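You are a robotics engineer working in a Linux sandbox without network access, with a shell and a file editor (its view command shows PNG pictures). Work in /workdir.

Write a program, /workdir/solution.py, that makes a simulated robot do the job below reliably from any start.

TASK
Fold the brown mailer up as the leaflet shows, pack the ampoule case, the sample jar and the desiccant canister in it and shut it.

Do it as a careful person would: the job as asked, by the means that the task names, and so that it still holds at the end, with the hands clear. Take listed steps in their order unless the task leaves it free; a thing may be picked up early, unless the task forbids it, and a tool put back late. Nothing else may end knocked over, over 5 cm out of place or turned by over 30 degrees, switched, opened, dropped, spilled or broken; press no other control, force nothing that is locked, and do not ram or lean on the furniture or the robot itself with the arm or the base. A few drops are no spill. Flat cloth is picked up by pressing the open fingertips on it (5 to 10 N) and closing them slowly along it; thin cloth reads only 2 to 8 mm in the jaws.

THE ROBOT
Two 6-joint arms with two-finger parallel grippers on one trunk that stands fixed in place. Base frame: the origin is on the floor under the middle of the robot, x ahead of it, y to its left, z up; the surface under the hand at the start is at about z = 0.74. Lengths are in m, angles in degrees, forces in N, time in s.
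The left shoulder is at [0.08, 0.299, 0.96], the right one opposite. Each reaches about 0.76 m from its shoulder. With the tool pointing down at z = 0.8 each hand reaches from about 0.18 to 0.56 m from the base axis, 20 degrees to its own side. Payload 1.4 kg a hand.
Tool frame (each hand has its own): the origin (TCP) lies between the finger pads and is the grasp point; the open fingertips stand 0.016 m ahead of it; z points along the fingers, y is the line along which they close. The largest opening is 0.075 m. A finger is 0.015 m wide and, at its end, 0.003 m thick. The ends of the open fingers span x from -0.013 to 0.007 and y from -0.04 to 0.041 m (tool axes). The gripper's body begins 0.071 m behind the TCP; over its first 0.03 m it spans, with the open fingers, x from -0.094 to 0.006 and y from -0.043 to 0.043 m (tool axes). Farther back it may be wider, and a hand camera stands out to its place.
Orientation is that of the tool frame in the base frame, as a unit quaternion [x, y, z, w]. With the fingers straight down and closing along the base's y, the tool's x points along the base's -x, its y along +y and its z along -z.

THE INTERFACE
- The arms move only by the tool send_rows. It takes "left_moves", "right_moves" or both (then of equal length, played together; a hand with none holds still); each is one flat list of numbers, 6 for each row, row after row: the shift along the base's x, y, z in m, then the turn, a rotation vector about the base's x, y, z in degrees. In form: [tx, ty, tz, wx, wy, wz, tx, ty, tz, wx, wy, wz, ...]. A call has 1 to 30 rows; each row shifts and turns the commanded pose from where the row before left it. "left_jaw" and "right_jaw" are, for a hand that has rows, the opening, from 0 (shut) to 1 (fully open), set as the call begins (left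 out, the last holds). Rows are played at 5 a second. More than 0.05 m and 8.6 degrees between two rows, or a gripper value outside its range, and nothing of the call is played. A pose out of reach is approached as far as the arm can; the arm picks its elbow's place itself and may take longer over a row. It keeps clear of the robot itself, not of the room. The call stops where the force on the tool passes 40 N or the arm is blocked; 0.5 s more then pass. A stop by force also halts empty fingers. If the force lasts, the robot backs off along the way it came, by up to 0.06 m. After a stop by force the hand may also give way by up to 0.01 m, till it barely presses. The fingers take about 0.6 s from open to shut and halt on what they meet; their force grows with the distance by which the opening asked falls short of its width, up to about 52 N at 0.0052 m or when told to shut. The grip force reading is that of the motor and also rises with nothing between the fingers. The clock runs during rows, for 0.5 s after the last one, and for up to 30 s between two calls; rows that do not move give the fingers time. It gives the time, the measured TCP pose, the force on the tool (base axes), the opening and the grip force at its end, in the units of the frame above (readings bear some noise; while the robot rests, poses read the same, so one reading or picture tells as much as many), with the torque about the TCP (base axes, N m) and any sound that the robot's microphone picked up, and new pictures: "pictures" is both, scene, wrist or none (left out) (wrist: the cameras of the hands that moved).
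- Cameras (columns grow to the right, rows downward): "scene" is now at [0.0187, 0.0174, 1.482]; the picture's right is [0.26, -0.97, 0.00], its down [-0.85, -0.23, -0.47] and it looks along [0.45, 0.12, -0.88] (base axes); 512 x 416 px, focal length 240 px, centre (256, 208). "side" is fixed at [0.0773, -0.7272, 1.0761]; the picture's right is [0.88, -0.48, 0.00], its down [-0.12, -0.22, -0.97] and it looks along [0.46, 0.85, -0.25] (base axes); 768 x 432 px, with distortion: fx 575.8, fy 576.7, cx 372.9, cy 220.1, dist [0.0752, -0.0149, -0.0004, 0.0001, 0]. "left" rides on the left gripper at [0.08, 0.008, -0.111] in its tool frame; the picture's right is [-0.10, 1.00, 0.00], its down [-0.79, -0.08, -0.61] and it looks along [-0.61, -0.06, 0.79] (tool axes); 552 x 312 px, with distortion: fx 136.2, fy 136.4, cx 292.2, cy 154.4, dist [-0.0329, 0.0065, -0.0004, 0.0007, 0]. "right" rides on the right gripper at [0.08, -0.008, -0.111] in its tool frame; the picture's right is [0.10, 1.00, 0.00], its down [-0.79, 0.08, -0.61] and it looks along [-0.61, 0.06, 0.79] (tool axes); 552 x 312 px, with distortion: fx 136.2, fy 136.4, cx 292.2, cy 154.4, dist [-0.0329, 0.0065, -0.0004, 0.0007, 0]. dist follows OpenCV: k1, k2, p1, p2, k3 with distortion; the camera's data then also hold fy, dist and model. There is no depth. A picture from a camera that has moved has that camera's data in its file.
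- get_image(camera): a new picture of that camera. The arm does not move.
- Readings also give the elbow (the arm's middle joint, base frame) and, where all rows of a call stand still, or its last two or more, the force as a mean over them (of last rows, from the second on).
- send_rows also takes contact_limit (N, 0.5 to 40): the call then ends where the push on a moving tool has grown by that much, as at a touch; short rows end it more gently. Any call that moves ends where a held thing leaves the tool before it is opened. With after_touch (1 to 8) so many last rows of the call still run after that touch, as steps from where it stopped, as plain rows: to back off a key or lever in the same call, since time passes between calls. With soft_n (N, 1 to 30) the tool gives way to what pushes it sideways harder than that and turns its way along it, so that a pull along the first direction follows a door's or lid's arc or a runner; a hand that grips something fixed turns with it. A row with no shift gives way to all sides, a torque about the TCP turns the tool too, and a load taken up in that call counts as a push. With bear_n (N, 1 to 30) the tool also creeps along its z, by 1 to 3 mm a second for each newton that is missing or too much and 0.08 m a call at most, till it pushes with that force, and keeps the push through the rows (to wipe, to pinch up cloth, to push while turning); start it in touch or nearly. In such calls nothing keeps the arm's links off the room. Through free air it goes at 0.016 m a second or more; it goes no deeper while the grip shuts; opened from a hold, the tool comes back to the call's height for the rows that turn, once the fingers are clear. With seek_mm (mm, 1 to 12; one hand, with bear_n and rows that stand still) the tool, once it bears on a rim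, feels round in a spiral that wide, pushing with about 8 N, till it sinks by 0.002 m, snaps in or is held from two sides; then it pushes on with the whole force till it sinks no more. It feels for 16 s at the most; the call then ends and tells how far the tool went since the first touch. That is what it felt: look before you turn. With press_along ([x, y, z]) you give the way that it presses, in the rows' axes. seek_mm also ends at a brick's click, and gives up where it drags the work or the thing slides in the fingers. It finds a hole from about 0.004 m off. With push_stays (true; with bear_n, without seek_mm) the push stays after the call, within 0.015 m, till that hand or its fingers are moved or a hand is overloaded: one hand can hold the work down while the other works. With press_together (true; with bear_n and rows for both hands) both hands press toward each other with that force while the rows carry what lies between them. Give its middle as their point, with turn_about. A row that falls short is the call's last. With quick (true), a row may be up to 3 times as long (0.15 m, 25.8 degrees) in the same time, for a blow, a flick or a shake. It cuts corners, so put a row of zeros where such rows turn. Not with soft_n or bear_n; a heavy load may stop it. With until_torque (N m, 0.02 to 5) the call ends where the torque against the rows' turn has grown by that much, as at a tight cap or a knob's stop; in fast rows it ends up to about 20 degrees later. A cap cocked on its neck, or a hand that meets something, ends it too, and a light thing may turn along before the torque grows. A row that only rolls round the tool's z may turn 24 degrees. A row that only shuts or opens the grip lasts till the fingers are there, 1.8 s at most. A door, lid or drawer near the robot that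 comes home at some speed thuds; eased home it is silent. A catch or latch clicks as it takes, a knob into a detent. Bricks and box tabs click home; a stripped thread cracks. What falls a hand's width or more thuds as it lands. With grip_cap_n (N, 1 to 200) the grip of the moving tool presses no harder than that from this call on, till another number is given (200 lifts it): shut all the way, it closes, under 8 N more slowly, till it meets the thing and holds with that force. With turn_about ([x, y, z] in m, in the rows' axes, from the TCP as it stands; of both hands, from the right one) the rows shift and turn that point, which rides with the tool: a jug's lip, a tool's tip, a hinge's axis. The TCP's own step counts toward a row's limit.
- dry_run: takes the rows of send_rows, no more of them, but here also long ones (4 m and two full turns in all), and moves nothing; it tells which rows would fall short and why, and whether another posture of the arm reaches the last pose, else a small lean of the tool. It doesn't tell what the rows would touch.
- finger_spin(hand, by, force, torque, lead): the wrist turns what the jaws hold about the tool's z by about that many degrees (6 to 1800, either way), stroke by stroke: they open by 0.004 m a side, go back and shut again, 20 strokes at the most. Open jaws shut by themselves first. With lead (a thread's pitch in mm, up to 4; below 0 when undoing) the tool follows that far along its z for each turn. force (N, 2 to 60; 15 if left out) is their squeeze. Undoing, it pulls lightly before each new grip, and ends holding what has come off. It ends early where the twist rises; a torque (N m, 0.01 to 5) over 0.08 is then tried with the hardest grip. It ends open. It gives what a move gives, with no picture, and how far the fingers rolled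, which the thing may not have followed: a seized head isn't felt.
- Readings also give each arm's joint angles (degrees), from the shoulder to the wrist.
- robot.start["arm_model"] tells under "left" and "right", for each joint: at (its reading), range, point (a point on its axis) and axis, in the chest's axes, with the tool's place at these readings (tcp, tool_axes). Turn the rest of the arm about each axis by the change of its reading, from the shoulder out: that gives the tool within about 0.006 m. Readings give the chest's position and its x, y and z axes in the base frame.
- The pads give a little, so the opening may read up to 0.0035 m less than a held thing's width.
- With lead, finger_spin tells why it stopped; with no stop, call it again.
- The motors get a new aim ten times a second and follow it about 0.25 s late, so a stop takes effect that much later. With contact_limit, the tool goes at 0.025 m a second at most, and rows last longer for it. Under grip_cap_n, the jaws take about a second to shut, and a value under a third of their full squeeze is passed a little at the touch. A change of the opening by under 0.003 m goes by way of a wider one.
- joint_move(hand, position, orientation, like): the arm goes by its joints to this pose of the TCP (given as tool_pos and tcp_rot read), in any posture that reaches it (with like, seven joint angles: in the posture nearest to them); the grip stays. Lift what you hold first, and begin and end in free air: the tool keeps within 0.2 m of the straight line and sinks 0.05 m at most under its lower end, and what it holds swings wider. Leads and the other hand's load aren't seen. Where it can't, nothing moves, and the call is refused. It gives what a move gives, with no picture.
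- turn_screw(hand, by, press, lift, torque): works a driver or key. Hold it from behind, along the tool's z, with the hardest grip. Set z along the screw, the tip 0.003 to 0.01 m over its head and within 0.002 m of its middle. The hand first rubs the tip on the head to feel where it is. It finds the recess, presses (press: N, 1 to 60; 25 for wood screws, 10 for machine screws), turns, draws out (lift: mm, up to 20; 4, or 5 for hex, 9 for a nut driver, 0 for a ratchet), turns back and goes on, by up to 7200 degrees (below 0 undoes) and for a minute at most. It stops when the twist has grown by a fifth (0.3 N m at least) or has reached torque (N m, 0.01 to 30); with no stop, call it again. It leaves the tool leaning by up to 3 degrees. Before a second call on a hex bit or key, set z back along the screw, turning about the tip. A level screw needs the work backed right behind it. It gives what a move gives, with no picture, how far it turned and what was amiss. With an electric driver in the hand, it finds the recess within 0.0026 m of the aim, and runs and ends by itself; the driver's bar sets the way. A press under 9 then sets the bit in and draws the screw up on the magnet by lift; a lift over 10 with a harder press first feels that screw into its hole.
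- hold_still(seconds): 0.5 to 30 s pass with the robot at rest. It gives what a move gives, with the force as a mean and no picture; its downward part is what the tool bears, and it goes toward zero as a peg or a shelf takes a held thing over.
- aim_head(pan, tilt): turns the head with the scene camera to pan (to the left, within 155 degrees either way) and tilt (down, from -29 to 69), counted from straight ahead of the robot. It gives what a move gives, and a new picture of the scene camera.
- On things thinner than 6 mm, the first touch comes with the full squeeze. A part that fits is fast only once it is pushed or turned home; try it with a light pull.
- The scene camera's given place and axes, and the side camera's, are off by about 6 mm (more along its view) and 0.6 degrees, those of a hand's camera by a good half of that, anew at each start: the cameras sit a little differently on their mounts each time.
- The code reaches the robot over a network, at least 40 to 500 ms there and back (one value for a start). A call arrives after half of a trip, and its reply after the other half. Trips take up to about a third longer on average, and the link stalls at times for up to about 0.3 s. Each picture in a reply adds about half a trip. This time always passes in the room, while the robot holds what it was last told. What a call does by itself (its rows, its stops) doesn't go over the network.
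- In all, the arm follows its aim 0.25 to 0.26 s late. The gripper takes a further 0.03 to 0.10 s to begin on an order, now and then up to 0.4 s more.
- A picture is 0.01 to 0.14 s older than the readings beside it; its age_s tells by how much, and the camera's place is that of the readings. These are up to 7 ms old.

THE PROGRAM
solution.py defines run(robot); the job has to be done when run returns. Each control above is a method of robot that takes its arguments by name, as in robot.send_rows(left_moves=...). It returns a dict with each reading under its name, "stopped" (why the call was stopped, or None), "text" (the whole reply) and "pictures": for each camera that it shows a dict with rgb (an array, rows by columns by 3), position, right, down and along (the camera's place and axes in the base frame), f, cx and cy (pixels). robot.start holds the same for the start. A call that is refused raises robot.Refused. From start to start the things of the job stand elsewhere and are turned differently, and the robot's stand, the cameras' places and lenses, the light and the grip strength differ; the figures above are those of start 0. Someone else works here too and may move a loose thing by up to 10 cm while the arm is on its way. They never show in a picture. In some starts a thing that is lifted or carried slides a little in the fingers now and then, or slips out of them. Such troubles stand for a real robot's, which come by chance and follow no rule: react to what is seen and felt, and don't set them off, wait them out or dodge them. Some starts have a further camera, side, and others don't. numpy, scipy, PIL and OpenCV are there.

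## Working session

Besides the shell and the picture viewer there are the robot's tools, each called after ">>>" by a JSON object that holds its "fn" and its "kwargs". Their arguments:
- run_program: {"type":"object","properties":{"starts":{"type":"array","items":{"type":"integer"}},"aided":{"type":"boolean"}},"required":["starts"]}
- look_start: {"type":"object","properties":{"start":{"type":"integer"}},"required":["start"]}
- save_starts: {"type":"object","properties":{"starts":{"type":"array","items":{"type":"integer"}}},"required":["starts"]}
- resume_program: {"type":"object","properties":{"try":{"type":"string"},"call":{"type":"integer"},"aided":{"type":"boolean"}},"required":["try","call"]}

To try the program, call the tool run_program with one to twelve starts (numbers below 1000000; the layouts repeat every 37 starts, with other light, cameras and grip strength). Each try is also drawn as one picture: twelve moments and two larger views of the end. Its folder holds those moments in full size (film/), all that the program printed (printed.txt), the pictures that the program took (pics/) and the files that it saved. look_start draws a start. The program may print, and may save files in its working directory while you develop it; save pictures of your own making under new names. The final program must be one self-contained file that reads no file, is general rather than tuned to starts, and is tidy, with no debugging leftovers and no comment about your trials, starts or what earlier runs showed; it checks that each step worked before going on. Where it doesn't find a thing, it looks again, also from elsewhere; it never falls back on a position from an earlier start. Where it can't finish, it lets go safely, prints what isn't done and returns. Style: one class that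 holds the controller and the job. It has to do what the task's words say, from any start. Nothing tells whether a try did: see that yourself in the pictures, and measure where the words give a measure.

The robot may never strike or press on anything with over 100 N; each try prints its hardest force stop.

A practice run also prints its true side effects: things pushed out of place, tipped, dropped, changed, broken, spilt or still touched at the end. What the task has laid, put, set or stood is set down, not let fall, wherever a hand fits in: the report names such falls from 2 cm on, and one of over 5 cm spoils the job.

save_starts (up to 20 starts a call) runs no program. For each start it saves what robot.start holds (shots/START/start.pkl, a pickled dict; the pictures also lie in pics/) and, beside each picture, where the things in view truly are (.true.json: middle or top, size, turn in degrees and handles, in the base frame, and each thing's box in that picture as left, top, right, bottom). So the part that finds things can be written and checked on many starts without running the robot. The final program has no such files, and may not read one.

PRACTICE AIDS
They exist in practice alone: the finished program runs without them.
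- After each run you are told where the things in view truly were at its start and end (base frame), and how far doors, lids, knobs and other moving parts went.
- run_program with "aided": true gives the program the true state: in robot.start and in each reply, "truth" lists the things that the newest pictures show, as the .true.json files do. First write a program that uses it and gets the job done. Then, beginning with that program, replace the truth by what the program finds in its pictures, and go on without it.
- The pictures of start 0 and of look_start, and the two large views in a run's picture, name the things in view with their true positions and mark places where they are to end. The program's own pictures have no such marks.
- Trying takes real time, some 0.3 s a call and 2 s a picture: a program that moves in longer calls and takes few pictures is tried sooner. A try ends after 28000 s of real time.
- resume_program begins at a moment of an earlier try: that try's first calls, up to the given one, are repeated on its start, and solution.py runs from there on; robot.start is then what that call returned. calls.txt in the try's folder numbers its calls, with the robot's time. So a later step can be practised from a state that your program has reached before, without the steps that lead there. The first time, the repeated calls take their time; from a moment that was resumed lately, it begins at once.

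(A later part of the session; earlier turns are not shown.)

```bash
cd /workdir && cat p5.py
```

```text
    # ------------------------------------------------------------ getting ready

    def survey(self):
        """Find the blank and the things, get to know the arms, and choose where to work."""
        self.park(HANDS)
        self.now = self.robot.aim_head(pan=0, tilt=62)
        self.search(self.shoot('scene'))
        self.inspect(cameras=['scene'], spread=14)
        self.calibrate()
        self.look_round(THINGS)
        self.inspect()
        self.map_bench([self.shoot(camera) for camera in CAMERAS])
        self.choose_places()

    def calibrate(self):
        """Learn each arm's errors by looking at its own fingers and at the blank, in several postures."""
        looks = dict.fromkeys(HANDS, 0)
        for aside, height, heading, pitch, lean, gap in 2 * POSTURES:
            x, y = np.clip(apply(self.box(), MIDDLE)[:2], (370, -20), (440, 100))
            self.fly({h: pose((x, y + aside * SIDE[h], TABLE + height), attitude(-heading * SIDE[h], pitch, -lean * SIDE[h]))
                      for h in HANDS}, 60, gap, pictures='both')
            if not self.fit_card(self.shoot('scene')):
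                self.inspect(cameras=['scene'])
            for hand in HANDS:
                picture = self.shoot(hand)
                self.fit_fingers(picture)
                looks[hand] += self.fit_card(picture)
            if min(looks.values()) >= 3:
                return
        raise RuntimeError("the hands' cameras do not make out the blank")

    def look_round(self, names):
        """Look for things all over the bench: with the head, and then with the hands from place to place."""
        self.park(HANDS, pictures='both')
        scores = {name: self.find(name, [self.shoot('scene')]) for name in names}
        for x, y, heading in OUTLOOKS:
            unsure = [name for name in names if scores[name] < SURE]
            if unsure:
                self.fly({h: pose((x, y * SIDE[h], TABLE + 200), attitude(heading * SIDE[h])) for h in HANDS}, 200, pictures='both')
                pictures = [self.shoot(camera) for camera in CAMERAS]
                scores.update({name: self.find(name, pictures, to_beat=scores[name]) for name in unsure})
        for name in names:
            if scores[name] <= LIKELY:
                raise RuntimeError(f'the {name} is nowhere to be seen')

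    def locate(self, name):
        """Find a thing again, first about where it was."""
        if self.find(name, [self.shoot(camera) for camera in CAMERAS], self.things[name]) <= LIKELY:
            self.look_round([name])

    def lack(self, chart, frames, points, wanted):
        """By how much a chart falls short of what is wanted, at the worst of these points in any of these frames."""
        return max(wanted - self.charted(chart, [apply(frame, points) for frame in frames]).min(), 0)

    def elbow_room(self, spheres):
        return (self.charted(self.room, spheres) - spheres[:, 3]).min()

    def sliding(self, goal):
        """Frames on the blank's way to a place: it is shifted first, and then turned about its middle."""
        start, end = self.box() @ pose(MIDDLE), on_table(goal) @ pose(MIDDLE)
        shift = (end - start)[:3, 3]
        between = shifted(start, shift)
        frames = [blend(start, between, t) for t in np.linspace(0, 1, int(norm(shift) / 40) + 2)]
        frames += [blend(between, end, t) for t in np.linspace(0, 1, int(norm(rotvec(end @ inv(start))) / 12) + 2)[1:]]
        return [frame @ pose(-MIDDLE) for frame in frames]

    def choose_places(self):
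        """Choose where the mailer is to lie across for its walls, and where straight for all the rest."""
        outline = CORNERS[:, :3]

        def across(place):
            frames, turn = [on_table(place)], wrap(self.x[BOX][2] - place[2])
            turning = [frames[0] @ about(MIDDLE, (0, 0, angle)) for angle in np.linspace(0, turn, 9)]
            tips = [(hand, frames[0] @ pose(*on_line(v, z, lean)))
                    for hand, v, z, lean in (('left', -130, 40, -52), ('right', 290, 15, 55))]
            arms = np.vstack([self.spheres(*tip)[:-12] for tip in tips])
            hard = sum(not self.reaches(hand, shifted(tip, (0, 0, z))) for hand, tip in tips for z in (0, 50))
            return (3 * self.lack(self.room, turning, outline, 8) + 2 * max(30 - self.elbow_room(arms), 0)
                    + 3 * self.lack(self.footing, frames, patch(-60, 60, -125, 290), 25)
                    + abs(place - (405, 95, 180)) @ (0.3, 0.1, 2) + 1.5 * max(388 - place[0], 0) + 300 * hard)

        def straight(place):
            frames = [on_table(place)]
            return (3 * self.lack(self.room, frames, patch(-220, 220, -60, 170), 10)
                    + self.lack(self.room, frames, patch(-340, 340, -60, 130), 0)
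                    + 3 * self.lack(self.footing, frames, patch(-150, 150, -70, 60), 20)
                    + abs(place - (422, 55, -90)) @ (0.5, 0.2, 0))

        self.across = min(np.array(list(itertools.product(range(360, 446, 12), range(-40, 181, 20), range(156, 189, 8)))), key=across)
        self.straight = min(np.array([(x, y, -90) for x in range(410, 451, 6) for y in range(-35, 111, 15) if x + y / 2 > 420]),
                            key=straight)
        turning = [blend(on_table(self.across), on_table(self.straight), t) for t in np.linspace(0, 1, 9)]
        self.keep_free((self.sliding(self.across), outline), (turning, patch(-218, 218, -55, 55)),
                       (turning[:1], patch(-65, 60, -210, 390)), (turning[-1:], patch(-245, 245, -110, 110)),
                       (turning[-1:], patch(-170, 170, -200, 180)))

    def keep_free(self, *areas):
        """Chart how far each spot is from the areas that the work needs; each is some frames and points in them."""
        used, corner = np.zeros(self.room.shape, np.uint8), np.subtract(*BENCH[:2])
        for frames, points in areas:
            for frame in frames:
                spots = (apply(frame, points)[:, :2] - corner) / BENCH[2]
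                cv2.fillConvexPoly(used, cv2.convexHull(np.round(spots[:, ::-1]).astype(np.int32)), 1)
        self.spare = signed_distance(used)

    def lay_out(self):
        self.until('laying out the blank', lambda: self.is_at(self.across, 16, 5), self.slide, self.look, 10)

    def slide(self):
        """Press on the flat blank with both hands and take it toward its place, as far as they can follow it."""
        def pressing(hand, point):
            pitch = 28 * ramp(stretch(hand, point), 420, 620) - 22 * ramp(-point[0], -320, -260)
            tip = pose(point + (0, 0, CARD + 7 * abs(sind(pitch))), attitude(bearing(hand, point), pitch))
            poses = [shifted(tip, (0, 0, z)) for z in (0, 45, 110)]
            if self.charted(self.footing, [point])[0] > 30 and self.reaches(hand, tip, 25) and self.reaches(hand, poses[1]):
                return tip, np.vstack([self.spheres(hand, frame) for frame in poses])

        def abreast(left, right):
            between = (left[0] - right[0])[:3, 3]
            return between[1] if norm(between) > 150 and apart(left[1], right[1]) > 35 else 0

        frames = self.sliding(self.across)
        ways = {h: [[pressing(h, apply(frame, (*spot, 0))) for frame in frames] for spot in SPOTS] for h in HANDS}
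        options = []
        for left, right in itertools.product(*ways.values()):
            widths = [abreast(a, b) if a and b else 0 for a, b in zip(left, right)]
            count = np.argmax(np.r_[widths, 0] < 90)
            if count > 1:
                upright = min(-tip[2, 2] for tip, _ in left[:count] + right[:count])
                options.append((count + upright + min(*widths[:count], 220) / 100, count, dict(left=left, right=right)))
        if not options:
            raise RuntimeError('the blank is out of reach')
        _, count, ways = max(options, key=lambda option: option[0])
        self.drag({h: [tip for tip, _ in ways[h][:count]] for h in HANDS})

    def drag(self, tips):
        """Press with both hands and take them along together, pulling as hard as the bench's friction needs."""
        down = np.array((0, 0, -5.0))

        def pulling(a, b):
            shift = (b - a)[:3, 3] * (1, 1, 0)
            return [(blend(a, b, t), down + 3 * shift / (norm(shift) + 1)) for t in (1 / 3, 2 / 3, 1)]

        def lag(hand):
            return (self.aim[hand][0] - self.tip(hand))[:3, 3] * (1, 1, 0)

        def between_tips():
            left, right = (self.tip(h)[:2, 3] for h in HANDS)
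            return on_table((*(left + right) / 2, atand(*(left - right)[::-1])))

        self.fly({h: shifted(tips[h][0], (0, 0, 45)) for h in HANDS}, 70, jaw=0)
        self.move({h: [(shifted(tips[h][0], (0, 0, 8)), FREE), (tips[h][0], FREE), (tips[h][0], down)] for h in HANDS}, 15)
        held = inv(between_tips()) @ self.box()
        paths = {h: sum(map(pulling, tips[h], tips[h][1:]), []) for h in HANDS}
        for first in range(0, len(paths['left']), 15):
            self.move({h: paths[h][first:first + 15] for h in HANDS}, rest=1, again=0)
            if max(norm(lag(h)) for h in HANDS) > 30:
                break
        for _ in range(3):
            if 6 < max(norm(lag(h)) for h in HANDS) < 30:
                self.move({h: [(self.aim[h][0], self.aim[h][1] + 0.13 * lag(h))] for h in HANDS}, rest=1, again=0)
        self.assume_at(between_tips() @ held)
        self.move({h: [(self.tip(h), down), (self.tip(h), FREE), (shifted(self.tip(h), (0, 0, 45)), FREE)] for h in HANDS})

    # ------------------------------------------------------------ handling the things

    def grasp(self, name, place, hand, pitch, any_way=False):
        """The cost and the pose of the best way for a hand to hold a thing that stands at a place."""
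        length, width = THINGS[name][:2]
        ahead, best = bearing(hand, place), (np.inf, None)
        others = np.vstack([self.card()] + [(*p[:2], TABLE + 8, THINGS[n][0] / 2) for n, p in self.things.items() if n != name])
        for heading in place[2] + np.array((0, 180)) if length > width and not any_way else ahead + np.arange(-90, 91, 30):
            tip = on_table((*place[:2], heading)) @ holding(pitch)
            if self.reaches(hand, tip, 20) and self.reaches(hand, hovering(tip), 20):
                low, high = (self.spheres(hand, frame, width + 28)[:-12] for frame in (tip, hovering(tip)))
                room = min(apart(low, others) + 15, self.elbow_room(low), self.elbow_room(high) + 10)
                missed = sum(norm((tip - old)[:3, 3]) < 15 and norm(rotvec(tip @ inv(old))) < 10 for old in self.tried)
                cost = abs(wrap(heading - ahead)) / 15 + abs(pitch - PITCH) + stretch(hand, place) / 50
                best = min(best, (cost + 3 * max(25 - room, 0) + 30 * missed, tip), key=lambda option: option[0])
        return best

    def grasps(self, name, place, pitches):
        """The ways to take a thing, the best first: cost, pose, hand and pitch."""
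        ways = [(*self.grasp(name, place, hand, pitch), hand, pitch) for hand in HANDS for pitch in pitches]
        return sorted((option for option in ways if np.isfinite(option[0])), key=lambda option: option[0])

    def packing_cost(self, name, place):
        return min(self.grasp(name, place, hand, PITCH)[0] for hand in HANDS)

    def take(self, name, hand, tip):
        """Look at a thing from close by, and grip it about as the pose says."""
        place, (length, width, _, _) = self.things[name], THINGS[name]
        self.tried.append(tip)
        self.park(sorted(self.adrift | {OTHER[hand]}))
        self.fly({hand: hovering(tip)}, 110, width + 28, pictures='wrist')
        seen = any(self.find(name, [self.shoot(camera)], place) > LIKELY for camera in (hand, 'scene'))
        turn = wrap(2 * (self.things[name][2] - place[2])) / 2 if length > width else 0
        tip = on_table((*self.things[name][:2], turn)) @ inv(on_table((*place[:2], 0))) @ tip
        if not (seen and self.reaches(hand, tip, 6)) or norm(self.things[name][:2] - place[:2]) > 25:
            raise RuntimeError(f'the {name} is not where it was')
        place = self.things[name]
        self.move({hand: [(shifted(tip, (0, 0, 38)), FREE)]}, 15, rest=1, pictures='wrist')
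        self.find(name, [self.shoot(hand)], place, SURE)
        if norm(self.things[name][:2] - place[:2]) > 12:
            raise RuntimeError(f'the {name} has moved')
        self.move({hand: [(tip, FREE)]}, 15)
        self.grip([hand], 0, 7, grip_cap_n=25)
        self.check_hold(name, hand)
        self.tried.clear()

    def check_hold(self, name, hand):
        if not -6 < self.gap(hand) - THINGS[name][1] < 4:
            raise RuntimeError(f'the {name} is not in the fingers')

    def set_down(self, name, hand, tip, height):
        """Carry the held thing at that height, stand it down where the pose says, and leave it."""
        self.fly({hand: shifted(tip, (0, 0, 25))}, height, again=0)
        self.check_hold(name, hand)
        self.move({hand: [(tip, FREE), (tip, np.array((0, 0, -3.0)))]}, 8, rest=2, again=0)
        self.things[name] = self.put[name] = standing(tip)
        self.move({hand: [(tip, FREE)]})
        self.grip([hand], THINGS[name][1] + 16, grip_cap_n=200)
        self.move({hand: [(shifted(tip, (0, 0, height)), FREE), (shifted(hovering(tip), (0, 0, height - 40)), FREE)]}, 25, pictures='both')

    def is_aside(self, name):
        """Whether a thing is out of the way of the work and in easy reach, or as nearly so as it could be put."""
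        place = self.things[name]
        return (self.charted(self.spare, [place])[0] > THINGS[name][0] / 2 + 6 and min(stretch(h, place) for h in HANDS) < 610
                or name in self.put and norm(place[:2] - self.put[name][:2]) < 15)

    def set_aside(self, name):
        """Move a thing to the nearest free spot, if possible one from which it can be packed."""
        place, half = self.things[name], THINGS[name][0] / 2
        spots = cells(*BENCH[:2], 16).reshape(-1, 2)
        others = np.array([p[:2] for n, p in self.things.items() if n != name])
        lacks = ((self.charted(self.spare, spots), half + 18, 1.5), (self.charted(self.room, spots), 60, 1),
                 (self.charted(self.room, spots), 100, 0.3), (self.charted(self.footing, spots), half + 25, 2),
                 (cdist(spots, others).min(1), half + 60, 1), (spots[:, 0], 305, 0.5))
        crowding = sum(weight * (wanted - values).clip(0) for values, wanted, weight in lacks)
        for _, tip, hand, pitch in self.grasps(name, place, PITCHES):
            far = stretch(hand, spots)
            cost = crowding + 0.2 * (far - 490).clip(0) + 2 * (far - 590).clip(0) + norm(spots - place[:2], axis=1) / 30
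            options = [(cost[i], *self.grasp(name, spots[i], hand, pitch, True)) for i in np.argsort(cost)[:25]]
            options = [(a + b + min(self.packing_cost(name, standing(goal)), 200) / 4, goal)
                       for a, b, goal in options if goal is not None]
            if options:
                self.take(name, hand, tip)
                return self.set_down(name, hand, min(options, key=lambda option: option[0])[1], 40)
        raise RuntimeError(f'the {name} cannot be reached')

    def clear_bench(self):
        for name in THINGS:
            self.until(f'setting the {name} aside', lambda: self.is_aside(name), lambda: self.set_aside(name),
                       lambda: self.locate(name), 5)
        self.look()

    def is_inside(self, name):
        return (abs(apply(inv(self.box()), (*self.things[name][:2], 0))[:2]) < (70, 40)).all()

    def stow(self, name):
        """Carry a thing low to the mailer's side, lift it over, and stand it in its place."""
        ways, (u, v) = self.grasps(name, self.things[name], PITCHES), THINGS[name][3]
        straight_in = [option for option in ways if option[3] == PITCH and option[0] < ways[0][0] + 40]
        if not straight_in:
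            return self.set_aside(name)
        _, tip, hand, _ = straight_in[0]
        self.take(name, hand, tip)
        beside, inside = (self.box() @ pose(point, rot((0, 0, 90))) @ holding(PITCH)
                          for point in ((-175 * SIDE[hand], v, 35), (u, v, CARD)))
        self.fly({hand: beside}, 40, again=0)
        self.set_down(name, hand, inside, 85)

    def pack(self):
        self.keep_free(([self.box()], patch(-170, 170, -200, 180)))
        for name in THINGS:
            self.until(f'packing the {name}', lambda: self.is_inside(name), lambda: self.stow(name),
                       lambda: self.locate(name), 7)
        self.look()
```

```bash
cd /workdir && sed -n 1,345p p6.py
```

```text
    # ------------------------------------------------------------ the front and back walls
    # For these the mailer lies across: the right hand works from the lid's side, the left from the front wall's.

    def lift_end(self):
        """Lift the lid's end by friction on its edge, so far that it stays up and a finger fits under it."""
        hinge, radius, upright = hinge_at((LINE, 115.2, 0), (0, 1, 0)), 155.8, leaning(0)

        def edge(out, up, inward=0, down=0):
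            return apply(hinge, (radius + out, up, 0)), upright, (0, -inward, -down)

        for _ in range(5):
            self.go('right', [edge(7, 14), edge(6, 4), edge(6, 0, 0, 1.5), edge(2, 0, 0, 1.5), edge(-1, 0, 2, 2),
                              edge(-1, 0, 9, 2)], 10, jaw=0, braced=True)
            self.go('right', [edge(-1, 1, 9)] + [around(hinge, a, radius - 1, upright, 0, min(a / 14, 1.2), 9)
                                                 for a in (6, 15, 28, 40, 50)], braced=True)
            x, y, _ = self.where('right', hinge)
            angle, reached = atand(y, x), np.hypot(x, y)
            if abs(reached - radius) < 12:
                down = ((1, reached, 4.5), (0.7, radius - 1, 4.5), (0.4, radius - 1, 3), (0.3, radius + 2, 0))
                self.go('right', [around(hinge, angle * t, r, upright, grip=grip) for t, r, grip in down] + [edge(12, 25)],
                        braced=True)
                return
            self.go('right', [around(hinge, angle, radius + 13, upright), edge(12, 30)], braced=True)
        raise RuntimeError('the fingers slip off the end of the lid')

    def under_lid(self, holding_spot, holding_lean, force):
        """Hold the mailer down at a spot, and bring a finger under the lid's end."""
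        flat = apply(self.frame('tuck'), (0, 268, 0))[2] < 16
        self.fly({'left': self.at(*on_line(holding_spot, 75, holding_lean))[0],
                  'right': self.at(*on_line(285, 50, 0 if flat else 55))[0]}, 90, jaw=0)
        self.press('left', (LINE, holding_spot, CARD), leaning(holding_lean), force)
        if flat:
            self.lift_end()
        self.go('right', [on_line(v, z, 55) for v, z in ((283, 15), (272, 7), (250, 8))], 15)

    def crease_front(self):
        """Break the front crease by swinging all else up about it."""
        self.under_lid(-72, -25, 20)
        hinge = hinge_at((LINE, -54, 1.5), (0, 1, 0))
        up = ((6, 301), (15, 294), (25, 284), (35, 277), (45, 273), (55, 270), (66, 268), (75, 268))
        down = ((55, 272), (40, 280), (26, 292), (16, 305), (10, 340))
        self.go('right', [around(hinge, a, r, leaning(55), 4, 0.7) for a, r in up])
        self.go('right', [around(hinge, a, r, leaning(55), 4) for a, r in down], 45)
        self.release(['left'])
        self.expect({'front': 16, 'lid': 14})
        self.creased.add('front')

    def overfold(self, hand, wall, angle, v, matrix):
        """Fold a wall in until its ears give way, so that it springs back no farther than upright."""
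        self.bend(hand, wall, angle, 130, (LINE, v), matrix)
        spot = (LINE, v + 2 * np.sign(v))
        self.go(hand, [self.behind(wall, 140, spot, matrix, 10)], 15, braced=True)
        for force in (22, 24, 26, 28) if wall == 'front' else (26, 27, 28, 29):
            self.go(hand, [self.behind(wall, 147, spot, matrix, force)], 15, braced=True)
            self.wait(8)
            if self.felt(hand, wall, 147) > 158:
                break
        self.wait(5)
        spot = (LINE, 100 * np.sign(v))
        self.go(hand, [self.behind(wall, a, spot, matrix, max(a - 85, 0) / 12) for a in (130, 110, 90, 72)], braced=True)
        self.expect({wall: 92, f'left {wall} ear': -44, f'right {wall} ear': -44})

    def fold_front(self):
        if self.crease('front') < 9 and 'front' not in self.creased:
            return self.crease_front()
        self.creased.discard('front')
        self.fly({'right': self.at(*on_line(50, 70, 45))[0], 'left': self.at(*on_line(-130, 40, -52))[0]}, 90, jaw=0)
        self.press('right', (LINE, 16, CARD), leaning(45), 18)
        self.go('left', [on_line(-122, 14, -52), on_line(-112, 6, -52),
                         around(hinge_at((LINE, -54, 1.5), (0, -1, 0)), 18, 46, leaning(-52), 4)], 15)
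        self.overfold('left', 'front', 15, -103, leaning(-52))
        self.go('left', [on_line(-85, 80, -52)])
        self.release(['right'])

    def fold_back(self):
        """Crease the lid, so that a finger gets in under it; lift the back wall by it, and then fold that from behind."""
        if self.crease('back') < 28:
            self.under_lid(-22, -3, 15)
            lid, back = (hinge_at((LINE, v, 1.5), (0, 1, 0)) for v in (112, 54))
            self.go('right', [around(lid, a, 140, leaning(55), 4, 1) for a in (10, 25, 45, 65, 85, 100)], 40)
            self.go('right', [around(lid, a, 134, leaning(55), 4) for a in (80, 60, 42, 26)] + [on_line(200, 25, 55)])
            self.go('right', [on_line(168, 18, 55)] + [around(back, a, 106, leaning(55), 0, 2) for a in (22, 35, 50, 62, 72)]
                    + [around(back, a, 106, leaning(55)) for a in (55, 38, 22)], 25, braced=True)
        else:
            self.fly({'left': self.at(*on_line(-22, 75, -3))[0], 'right': self.at(*on_line(285, 50, 55))[0]}, 90, jaw=0)
            self.press('left', (LINE, -22, CARD), leaning(-3), 15)
            self.go('right', [on_line(200, 25, 55)])
        self.go('right', [on_line(v, z, 55) for v, z in ((145, 15), (110, 13), (100, 17))])
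        self.overfold('right', 'back', 25, 106, leaning(55))
        self.go('right', [on_line(v, z, 55) for v, z in ((110, 25), (250, 30), (290, 60))])
        self.release(['left'], 80)
        self.expect({'lid': -46})

    def expect(self, creases):
        for name, angle in creases.items():
            self.assume(name, angle, 4)

    def look(self, *guesses):
        self.stand_by()
        self.inspect(*guesses)

    def raise_walls(self):
        def look_at(wall, flat, others):
            ears = [f'{hand} {wall} ear' for hand in HANDS]
            self.look({wall: (45, 105), **dict.fromkeys(ears, (-60, 5)), **others},
                      {wall: (0, 45), **dict.fromkeys(ears, (-5, 5)), **others, **flat})

        self.until('the front wall', lambda: self.crease('front') > 82, self.fold_front,
                   lambda: look_at('front', {}, {'lid': (-5, 45), 'back': (-5, 20)}), 6)
        self.until('the back wall', lambda: self.crease('back') > 82, self.fold_back,
                   lambda: look_at('back', {'lid': (-5, 45)}, {'lid': (-70, 45), 'tuck': (-15, 20), 'front': (70, 100)}))

    def carry(self):
        """Hold the mailer by its front wall and take it toward where it lies straight, as far as one grasp allows."""
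        box, end, options = self.box(), on_table(self.straight), []
        path = [blend(box, end, t) for t in np.linspace(0, 1, 11)]
        for hand in sorted(HANDS, key=lambda h: stretch(h, apply(box, (0, -54, 0)))):
            for u, heading, pitch in [(u, h, p) for p in (0, 25) for u in (35, -35, 62, -62) for h in (0, 180)]:
                grasp = pose(apply(self.frame('front'), (u, -90, 1.5)),
                             rot((90 - self.crease('front'), 0, 0)) @ attitude(heading, pitch))
                good = [self.reaches(hand, frame @ grasp) and self.reaches(hand, frame @ grasp @ pose((0, 0, -50)), 20)
                        for frame in path]
                options.append(((good + [False]).index(False), SIDE[hand] * box[1, 1] < 0.5, -len(options), hand, grasp))
        count, _, _, hand, grasp = max(options)
        if count < 2:
            raise RuntimeError('the front wall is out of reach')
        self.park([OTHER[hand]])
        self.hop(hand, *way(grasp @ pose((0, 0, -45)))[:2], 90, jaw=30)
        self.go(hand, [way(grasp)], 15)
        self.pinch([hand])
        held = inv(self.tip(hand)) @ box
        self.move({hand: [(frame @ grasp, FREE) for frame in path[1:count]]}, 20)
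        self.assume_at(self.tip(hand) @ held)
        self.grip([hand], 30)
        self.release([hand], 45)

    def pinch(self, hands):
        """Shut the jaws on one thickness of card."""
        self.grip(hands, 0)
        if not all(1 < self.gap(hand) < 5 for hand in hands):
            raise RuntimeError('the fingers did not meet the card')

    def is_at(self, goal, shift, turn):
        return norm(self.x[BOX][:2] - goal[:2]) < shift and abs(wrap(self.x[BOX][2] - goal[2])) < turn

    def straighten(self, shift=12, turn=4):
        """Carry the mailer to where it lies straight, unless it is that near already."""
        self.until('turning the mailer', lambda: self.is_at(self.straight, shift, turn), self.carry, self.look, 4)

    # ------------------------------------------------------------ the ears and the sides
    # From here on the lid points away from the robot, and each hand works on its own side, where u has the sign s.

    def hold_floor(self, hand, v=0, force=15):
        """Hold the floor down for the other hand; moving toward the front wall, the fingers stand it upright."""
        u, matrix = -42 * SIDE[hand], attitude(90, 22, -15 * SIDE[hand])
        self.hop(hand, (u, 0, 70), matrix, 100, jaw=0)
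        self.go(hand, [((u, v / 6, 14), matrix), ((u, v, 13), matrix)], 20)
        self.go(hand, [((u, v, 6), matrix), ((u, v, 6), matrix, (0, 0, -force))], 10)

    def leave_floor(self, hand):
        tip = inv(self.box()) @ self.aim[hand][0]
        middle = pose((tip[0, 3], -4, 20), tip[:3, :3])
        self.go(hand, [way(tip), way(shifted(tip, (0, 0, 8))), way(middle), way(shifted(middle, (0, 0, 75)))])

    def fold_ear(self, hand, wall):
        """Push an ear right round against its wall, so that it springs back to about square."""
        s, name = -SIDE[hand], f'{hand} {wall} ear'
        angle, spot = self.crease(name), (123 * s, 79 if wall == 'back' else -79)
        if wall == 'front':
            matrix = attitude(90 + 20 * s, 25, 6 * s)
            start = self.behind(name, min(angle, 0) - 25, spot, matrix)[0]
            self.hop(hand, start + (0, -10, 60), matrix, 80, jaw=0)
            self.go(hand, [(start, matrix)], 20)
            angle = self.bend(hand, name, min(angle, 0), 20, spot, matrix, 33)
            matrix = attitude(90 + 35 * s, 25, 30 * s)
        else:
            angle, matrix = 0, attitude(90, 25, 52 * s)
            self.hop(hand, (175 * s, 0, 60), matrix, 60, jaw=0)
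            self.go(hand, [((165 * s, 112, 45), matrix)])
            self.go(hand, [((140 * s, 112, 24), matrix), ((116 * s, 112, 18), matrix), ((118 * s, 85, 20), matrix, (0, -1, 0)),
                           self.behind(name, 0, spot, matrix, 1.5)], 20)
        angle = self.bend(hand, name, angle, 165, spot, matrix, 40)
        self.wait(5)
        back = [self.behind(name, a, spot, matrix, max(a - 90, 0) / 35) for a in (130, 105, 80, 65)]
        self.go(hand, back, 15)
        self.go(hand, [(back[-1][0] + (40 * s, 0, 20), matrix)], 25)
        self.expect({name: 0.58 * angle})

    def open_ears(self, hand):
        return [wall for wall in WALLS if self.crease(f'{hand} {wall} ear') < 76]

    def fold_ears(self, hand):
        self.hold_floor(OTHER[hand], -29, 17)
        for wall in self.open_ears(hand):
            self.fold_ear(hand, wall)
        self.leave_floor(OTHER[hand])

    def ear_grasp(self, hand, wall, angle):
        """The grasp that holds an ear square to its wall, and the wall at that angle."""
        s, t, name = -SIDE[hand], 1 if wall == 'back' else -1, f'{hand} {wall} ear'
        point = apply(self.frame(name, {wall: angle, name: 90}), (s * (118 + 2 * t), 82 * t, 1.5))
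        return pose(point, rot((t * (angle - 90), 0, 0)) @ attitude(90, 28 if wall == 'back' else 15))

    def square_ear(self, hand, wall):
        """Take hold of an ear, and by it set its wall upright."""
        grasp = self.ear_grasp(hand, wall, self.crease(wall))
        self.hop(hand, grasp[:3, 3] + (0, 0, 48), grasp[:3, :3], 78, jaw=34)
        self.go(hand, [way(grasp)], 15)
        self.pinch([hand])
        self.go(hand, [way(self.ear_grasp(hand, wall, 93), (0, 0, -2))], 10, rest=3)
        self.go(hand, [way(self.ear_grasp(hand, wall, 90))], 10)
        self.expect({wall: 90, f'{hand} {wall} ear': 90})

    def leave_ear(self, hand):
        self.grip([hand], 24)
        self.release([hand], 50)

    def crease_side(self, hand):
        """Square a side's ears, then break its crease by tipping the mailer over it."""
        s = -SIDE[hand]
        self.hold_floor(OTHER[hand])
        self.square_ear(hand, 'front')
        self.leave_ear(hand)
        self.square_ear(hand, 'back')
        self.leave_floor(OTHER[hand])
        if self.crease(hand + ' outer') < 14:
            self.park([OTHER[hand]])
            for wall_angle, tilts, rest in ((93, (14, 28, 42, 55), 8), (90, (42, 28, 14, 0), 0)):
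                grasp = self.ear_grasp(hand, 'back', wall_angle)
                self.go(hand, [way(about(np.array([93.3 * s, 0, 1.5]), (0, s * a, 0)) @ grasp, (0, 0, -1.5)) for a in tilts],
                        20, rest=rest)
            self.expect({hand + ' outer': 26})
        self.leave_ear(hand)

    def straddle(self, hand, outer, rim, inner, lean, gap=None, reach=40, push=2.8, hug=0):
        """A waypoint with the upper fingertip on the inner wall, and the gap that lays the lower one on the outer."""
        s, angles = -SIDE[hand], {hand + ' outer': outer, hand + ' rim': rim, hand + ' inner': inner}
        inside, outside = self.frame(hand + ' inner', angles), self.frame(hand + ' outer', angles)
        upper, line = apply(inside, (s * (158 + reach), 0, 0)), np.array([-s * cosd(lean), 0, sind(lean)])
        gap = gap or apply(inv(outside), upper)[2] / (line @ outside[:3, 2])
        return (upper - line * gap / 2, attitude(90, 15, s * lean), push * inside[:3, 2] + hug * outside[:3, 2]), gap

    def roll_side(self, hand):
        """Raise a side, and roll its inner wall over the ears."""
        s, angle = -SIDE[hand], self.crease(hand + ' outer')
        hinge, matrix = hinge_at((93.3 * s, 0, 1.5), (s, 0, 0)), attitude(90, 15, 35 * s)
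        if self.crease(hand + ' rim') + self.crease(hand + ' inner') < 40:
            start = around(hinge, min(angle, 40) - 12, 112, matrix, 4)
            self.hop(hand, start[0] + (24 * s, 0, 25), matrix, 85, jaw=0)
            rising = ((min(angle, 40), 108), (45, 104), (65, 101), (80, 98), (88, 96))
            self.go(hand, [(start[0] + (24 * s, 0, 0), matrix), start]
                    + [around(hinge, a, r, matrix, 4, 1.3) for a, r in rising], 25, braced=True)
            for gap in (19, 38, 56):
                self.go(hand, [self.straddle(hand, 88, 4, 2, 38, gap + 6 * (gap < 50), 32, 1.5)[0]], 15, jaw=gap, braced=True)
            stages = ((20, 42, 36, 0), (35, 42, 39, 0), (50, 42, 42, 0), (66, 34, 43, 1), (82, 24, 44, 2))
            self.go(hand, [self.straddle(hand, 90, rim, 12, lean, 56.5, reach, hug=hug)[0] for rim, lean, reach, hug in stages],
                    15, braced=True)
        else:
            matrix, half = attitude(90, 15, 42 * s), 37.5 * np.array([-s * cosd(42), 0, sind(42)])
            lower = [around(hinge, a, r, matrix, push=push) for a, r, push in
                     ((angle - 14, 80, 0), (angle - 6, 60, 0), ((angle + 90) / 2, 46, 2), (90, 34, 3))]
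            self.hop(hand, lower[0][0] + half + (10 * s, 0, 25), matrix, 110, jaw=75)
            self.go(hand, [(point + half, matrix, force) for point, _, force in lower], 15, braced=True)
            self.go(hand, [self.straddle(hand, 90, 82, 12, 24, 56, 44, hug=2)[0]], 10, jaw=56, braced=True)
        for inner, lean in ((28, 15), (48, 8)):
            waypoint, gap = self.straddle(hand, 90, 96, inner, lean, reach=47, push=3, hug=2)
            self.go(hand, [waypoint], 10, jaw=gap, braced=True)
            self.wait(5)

    def squeeze_side(self, hand):
        """Squeeze the double wall and draw it down, so that its tabs find their slots."""
        s, height = -SIDE[hand], 11

        def astride(gap, z, outward=0, down=0):
            return (s * (94.8 - gap / 2), 0, z), attitude(90, 12), (s * outward, 0, -down)

        if self.crease(hand + ' outer') < 80:
            self.roll_side(hand)
        else:
            self.hop(hand, *astride(18, 85)[:2], 100, jaw=36)
            self.go(hand, [astride(18, 50), astride(22, 30)], 12)
        self.go(hand, [astride(36, 14, -2, 2), astride(26, height, 0, 1)], 8, jaw=36, braced=True)
        for _ in range(2):
            miss = 11 - self.where(hand)[2]
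            if abs(miss) > 2.5:
                height += miss
                self.go(hand, [astride(26, height, 0, 1)], 8, braced=True)
        for force in (26, 36):
            self.grip([hand], 0, 7, grip_cap_n=force)
            if self.gap(hand) < 10.5:
                break
        thickness = self.gap(hand) + PAD_GIVE * self.now[hand + '_finger_force']
        for bite in (1.3, 0.7):                               # so lightly that the fingers slide down
            if self.clicks < 2:
                self.grip([hand], thickness - bite, 4, grip_cap_n=200)
                start = astride(10, min(self.where(hand)[2], 10))
                self.go(hand, [start, astride(10, 4, 3, 10), astride(10, 4, 3, 21)], 8, rest=4)
                self.go(hand, [astride(10, self.where(hand)[2], 0, 2)], 8)
        self.grip([hand], 30, grip_cap_n=200)
        self.release([hand], 70)
        self.expect({hand + ' outer': 90, hand + ' rim': 86, hand + ' inner': 94})
        self.expect({f'{hand} {wall} ear': 90 for wall in WALLS})

    def lock_side(self, hand):
        """Roll a side over, and press on its rim until both tabs are heard to click."""
        s = -SIDE[hand]
        if not self.locked and min(map(self.crease, WALLS)) < 84:
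            return self.crease_side(OTHER[hand])
        if self.crease(hand + ' outer') < 80 or hand + ' rim' in self.creased:
            self.hold_floor(OTHER[hand])
            self.squeeze_side(hand)
            self.leave_floor(OTHER[hand])
        if self.clicks < 2:
            matrix = attitude(90 + 45 * s, 12)
            self.hop(hand, (90 * s, 0, 88), matrix, 88, jaw=0)
            self.creased.add(hand + ' rim')
            self.press(hand, (90 * s, 0, 61.5), matrix, 22)
            self.release([hand])

    def look_at_side(self, hand):
        outer, rim, inner = (f'{hand} {part}' for part in ('outer', 'rim', 'inner'))
        walls = {} if self.locked or self.clicks else dict.fromkeys(WALLS, (60, 91))
        shapes = [{outer: (85, 90), rim: (84, 88), inner: (92, 96), **walls},
                  {outer: (25, 80), rim: (40, 60), inner: (20, 90), **walls},
                  {outer: (15, 60), rim: (0, 30), inner: (0, 10), **walls}]
        self.look(*shapes[:1 if self.clicks >= 2 else 3])
        if self.clicks >= 2:
            self.locked.add(hand)
            self.expect({rim: 85, inner: 95})
        elif self.crease(outer) < 80:
            self.clicks = 0

    def close_sides(self):
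        def look_at_ears(hand):
            self.look({**{f'{hand} {wall} ear': (-60, 100) for wall in WALLS}, **dict.fromkeys(WALLS, (55, 93)), 'lid': (-70, -20)})

        for hand in HANDS[::-1]:
            self.until(f'the {hand} ears', lambda: not self.open_ears(hand), lambda: self.fold_ears(hand),
                       lambda: look_at_ears(hand))
        for hand in HANDS[::-1]:
            self.straighten(20, 8)
            self.until(f'the {hand} side', lambda: self.crease(hand + ' outer') > 14, lambda: self.crease_side(hand),
                       lambda: self.look({hand + ' outer': (0, 40), **dict.fromkeys(WALLS, (55, 91))}))
        for hand in HANDS[::-1]:
            self.straighten(20, 8)
```

```bash
cd /workdir && sed -n 346,570p p6.py
```

```text
            self.clicks = 0
            self.until(f'locking the {hand} side', lambda: hand in self.locked, lambda: self.lock_side(hand),
                       lambda: self.look_at_side(hand), 5)

    # ------------------------------------------------------------ the lid

    def wing_grasp(self, hand, angle, out=22):
        s, name = -SIDE[hand], hand + ' wing'
        return self.frame(name, {name: angle}) @ pose((s * (82 + out), 176.2, 1.5), np.array([[0, 0, -s], [-1, 0, 0], [0, s, 0]]))

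    def crease_wings(self):
        """Take both wings and turn each in beyond square, while the other hand steadies the lid."""
        inward = self.frame('lid')[:3, 2]
        found = {h: np.clip(self.crease(h + ' wing'), 0, 55) for h in HANDS}

        def beside(hand, out):
            return self.wing_grasp(hand, found[hand], out)[:3, 3] - 3 * inward, self.wing_grasp(hand, max(found[hand], 24))[:3, :3]

        self.fly({h: self.at(*beside(h, 72))[0] for h in HANDS}, 130, jaw=44)
        self.both(lambda h: [beside(h, 24)], 15)
        self.both(lambda h: [way(self.wing_grasp(h, max(found[h], 24)))], 4, jaw=0)
        for hand in HANDS:
            self.assume(hand + ' wing', found[hand], 25)
        self.pinch(HANDS)
        for right, left in (((24, 110), (24, 50)), ((110, 50), (50, 110)), ((50, 55), (110, 55))):
            self.both(lambda h: [way(self.wing_grasp(h, a)) for a in np.linspace(*(left if h == 'left' else right), 5)[1:]],
                      rest=8 * (max(right[1], left[1]) > 90))
        self.pinch(HANDS)
        self.grip(HANDS, 30, 2)
        self.both(lambda h: [way(self.wing_grasp(h, 55, 65))])
        self.expect({h + ' wing': 55 for h in HANDS})

    def pinch_wing(self, hand):
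        """Squeeze a wing flat against the lid, so that it springs back to about square."""
        s, name, slant = -SIDE[hand], hand + ' wing', self.wing_grasp(hand, 20)[:3, :3]

        def astride(angle, gap, push=0, away=0, radius=30):
            point = apply(self.frame(name, {name: angle}), (s * (82 + radius), 176, 0)) - s * slant[:, 1] * gap / 2
            return point + (s * away, 0, 0), slant @ rot((0, -10, 0)), (-s * push, 0, 0)

        angle = min(self.crease(name), 90)
        self.hold_rim(OTHER[hand])
        self.hop(hand, *astride(angle, 48, away=45)[:2], 100, jaw=48)
        self.go(hand, [astride(angle, 48, away=8)], 12)
        self.assume(name, angle, 20)
        offset = self.follow(hand, [astride(a, 48, push) for a, push in ((angle + 12, 2), (100, 3.2), (122, 3.5))])
        for angle, gap, push in ((140, 36, 4), (155, 24, 3)):
            self.follow(hand, [astride(angle, gap, push)], offset, jaw=gap)
        self.grip([hand], 0, 15, grip_cap_n=15)
        squeezed = 4.5 < self.gap(hand) < 20
        self.go(hand, [astride(110, 75, radius=62)], 8, jaw=75, grip_cap_n=200, rest=2)
        self.go(hand, [astride(110, 75, away=75, radius=62)], 20)
        self.release([OTHER[hand]])
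        if squeezed:
            self.expect({name: 98})
            self.creased.add(name)

    def likely(self, name):
        """The range of angles that a wing may have by what has been done to it."""
        spread = 2 + 2 * np.sqrt(self.cov[INDEX[name], INDEX[name]])
        return np.clip(self.crease(name) + np.array((-spread, spread)), 0, 104)

    def fold_wings(self):
        def look():
            self.look({**{h + ' wing': self.likely(h + ' wing') for h in HANDS}, 'lid': (-70, -15)})
            self.straighten(24, 8)

        self.straighten(24, 8)
        self.until('creasing the wings', lambda: min(self.crease(h + ' wing') for h in HANDS) > 35, self.crease_wings, look)
        for hand in HANDS:
            self.until(f'the {hand} wing', lambda: hand + ' wing' in self.creased and self.crease(hand + ' wing') > 82,
                       lambda: self.pinch_wing(hand), look, 4)

    def hold_rim(self, hand):
        """Hold the mailer down by the side of that hand, unless the hand does so already."""
        if not self.aim[hand][1].any():
            u, matrix = -89 * SIDE[hand], attitude(90, 10, -24 * SIDE[hand])
            self.hop(hand, (u, -10, 90), matrix, 110, jaw=0)
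            self.press(hand, (u, -10, 61.5), matrix, 27)

    def lower_lid(self):
        """Push the lid shut once, its tuck still straight, so that it stays leaning over the mailer."""
        def behind(angle, push=0):
            return self.behind('tuck', angle, (58, 238), attitude(90, 20, np.interp(angle, (-10, 70), (75, 35))), push, 'lid')

        self.hold_rim('left')
        angle = self.crease('lid')
        point, matrix, _ = behind(angle - 8)
        self.hop('right', point + (45, 0, 0), matrix, 130, jaw=0)
        self.go('right', [(point, matrix)], 20)
        self.go('right', [behind(a, np.interp(a, (angle, 40, 88), (0.5, 1.5, 2))) for a in np.linspace(angle, 88, 8)], 18,
                braced=True, rest=10)
        self.go('right', [behind(70, 0.5), behind(50), behind(30), (behind(30)[0] + (50, 0, 10), behind(30)[1])], 20)
        self.expect({'lid': 50})

    def fold_tuck(self):
        """Take the tuck and fold it down, raising the lid as it goes."""
        def grasp(back, lid, tuck, out=28):
            return way(self.frame('tuck', {'back': back, 'lid': lid, 'tuck': tuck})
                       @ pose((28, 216.8 + out, 1.5), rot((0, 0, -38)) @ np.array([[1, 0, 0], [0, 0, -1], [0, 1, 0]])))

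        self.hold_rim('left')
        start = self.crease('back'), self.crease('lid'), min(self.crease('tuck'), 78 - self.crease('lid'))
        folded, eased = (90, -20, 104), (90, 14, 60)
        self.hop('right', *grasp(*start, 75)[:2], 170, jaw=50 + (self.crease('tuck') - start[2]).clip(0, 25))
        self.go('right', [grasp(*start)], 15)
        self.pinch(['right'])
        self.go('right', [grasp(*angles) for angles in np.linspace(start, folded, 8)[1:]], 15, braced=True)
        self.creased.add('tuck')
        self.wait(12)
        self.go('right', [grasp(*angles) for angles in np.linspace(folded, eased, 5)[1:]], 15, braced=True)
        self.pinch(['right'])
        self.grip(['right'], 50, 2)
        self.go('right', [grasp(*eased, 75)])
        self.expect({'back': 83, 'lid': 13, 'tuck': 58})

    def tuck_in(self):
        """Push the tuck against the wings, lead its end in behind the front wall and press the lid shut."""
        def on_tuck(lid, tuck, lean, gap, torques=(0, 0), off=0):
            flap, cover = (self.frame(name, {'lid': lid, 'tuck': tuck}) for name in ('tuck', 'lid'))
            point, roll = apply(flap, (8, 254.8, -off)), rot((lean, 0, 0))
            levers = np.cross((1, 0, 0), point - apply(cover, [(8, 112.2, 1.5), (8, 216.8, 1.5)]))
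            return point + roll[:, 1] * gap / 2, roll @ attitude(180, 32), np.linalg.pinv(levers) @ torques

        def on_lid(lid, lean, gap, push):
            cover, roll = self.frame('lid', {'lid': lid}), rot((lean, 0, 0))
            return apply(cover, (8, 181.8, 0)) - roll[:, 1] * gap / 2, roll @ attitude(180, 32), push * cover[:3, 2]

        def check_grip():
            if not 27 < self.gap('right') < 54:
                raise RuntimeError('the fingers do not hold the tuck against the wings')

        self.hop('right', *on_tuck(13, 58, 42, 58, off=18)[:2], 190, jaw=58)
        self.go('right', [on_tuck(13, 58, 42, 58), on_tuck(32, 60, 42, 58, (50, 30))], 8)
        folding = ((47, 63, 40, 90), (50, 80, 33, 150), (51, 98, 24, 190), (51, 112, 14, 220))
        gain = np.array((0, 0.6, 0.6))                        # along the crease the finger sticks, and is left to
        offset = self.follow('right', [on_tuck(lid, tuck, lean, 58, (100, torque)) for lid, tuck, lean, torque in folding],
                             gain=gain)
        self.follow('right', [on_tuck(52, 113, 13, 46, (100, 220))], offset, jaw=46)
        self.grip(['right'], 0, 7, grip_cap_n=8)
        check_grip()
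        gap = self.gap('right')
        self.follow('right', [on_tuck(lid, 115, lid - 40, gap, (120, 120)) for lid in (60, 68, 75)], offset, gain)
        check_grip()
        gap += 6
        self.go('right', [on_lid(73, 28, gap, 3)], 8, jaw=gap, grip_cap_n=200, braced=True)
        self.go('right', [on_lid(76, 16, gap, 3.5), on_lid(81, 6, gap, 4)], 8, braced=True)
        self.go('right', [on_lid(87, -3, gap, 5), on_lid(87, -3, gap, 9)], 6, braced=True)
        self.leave_lid()

    def press_lid(self):
        """Press home a lid whose tuck is behind the front wall."""
        def on_lid(lid, push):
            cover = self.frame('lid', {'lid': lid})
            return apply(cover, (8, 190, -4)), attitude(180, 32), push * cover[:3, 2]

        self.hold_rim('left')
        self.hop('right', *on_lid(self.crease('lid') - 15, 0)[:2], 140, jaw=0)
        self.go('right', [on_lid(self.crease('lid'), 0), on_lid(87, 5), on_lid(87, 10)], 6, braced=True)
        self.leave_lid()

    def leave_lid(self):
        self.wait(12)
        self.release(['right'], 70)
        self.release(['left'])
        self.expect({'back': 86, 'lid': 95, 'tuck': 82})

    def look_at_lid(self, *guesses):
        """Look at the mailer, with the left hand going on holding it if it does."""
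        self.stand_by([hand for hand in HANDS if not self.aim[hand][1].any()], 190)
        self.inspect(*guesses)

    def shut_lid(self):
        def tucked():
            return self.crease('lid') > 68 and self.crease('tuck') > 70

        def step():
            if tucked():
                self.press_lid()
            elif self.crease('lid') + self.crease('tuck') < 28:
                self.lower_lid()
            else:
                self.fold_tuck()
                self.tuck_in()

        def check():
            if 'tuck' in self.creased:
                self.look_at_lid({'lid': (5, 75), 'tuck': (35, 70)}, {'lid': (70, 97), 'tuck': (80, 100)})
            else:
                self.look_at_lid({'lid': (-70, 70), 'tuck': (-10, 20)})

        self.until('shutting the lid', lambda: tucked() and self.crease('lid') + self.crease('back') > 174, step, check, 8)

    # ------------------------------------------------------------ the job

    def stages(self):
        return [('finding the things', self.survey),
                ('clearing the bench', self.clear_bench),
                ('laying out the blank', self.lay_out),
                ('raising the front and back walls', self.raise_walls),
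                ('turning the mailer', self.straighten),
                ('folding in the ears and locking the sides', self.close_sides),
                ('packing the things', self.pack),
                ('folding the wings', self.fold_wings),
                ('shutting the lid', self.shut_lid)]

    def work(self):
        stages = self.stages()
        try:
            while stages:
                stages[0][1]()
                stages.pop(0)
            print('The mailer is folded, packed and shut.')
        except (RuntimeError, self.robot.Refused) as trouble:
            print(f'Gave up: {trouble}. Not done: {", ".join(name for name, _ in stages)}.')
        try:
            if stages:
                self.let_go()
            self.park(HANDS)
        except (RuntimeError, self.robot.Refused) as trouble:
            print(f'The hands could not be taken clear: {trouble}.')


def run(robot):
    Packer(robot).work()
```

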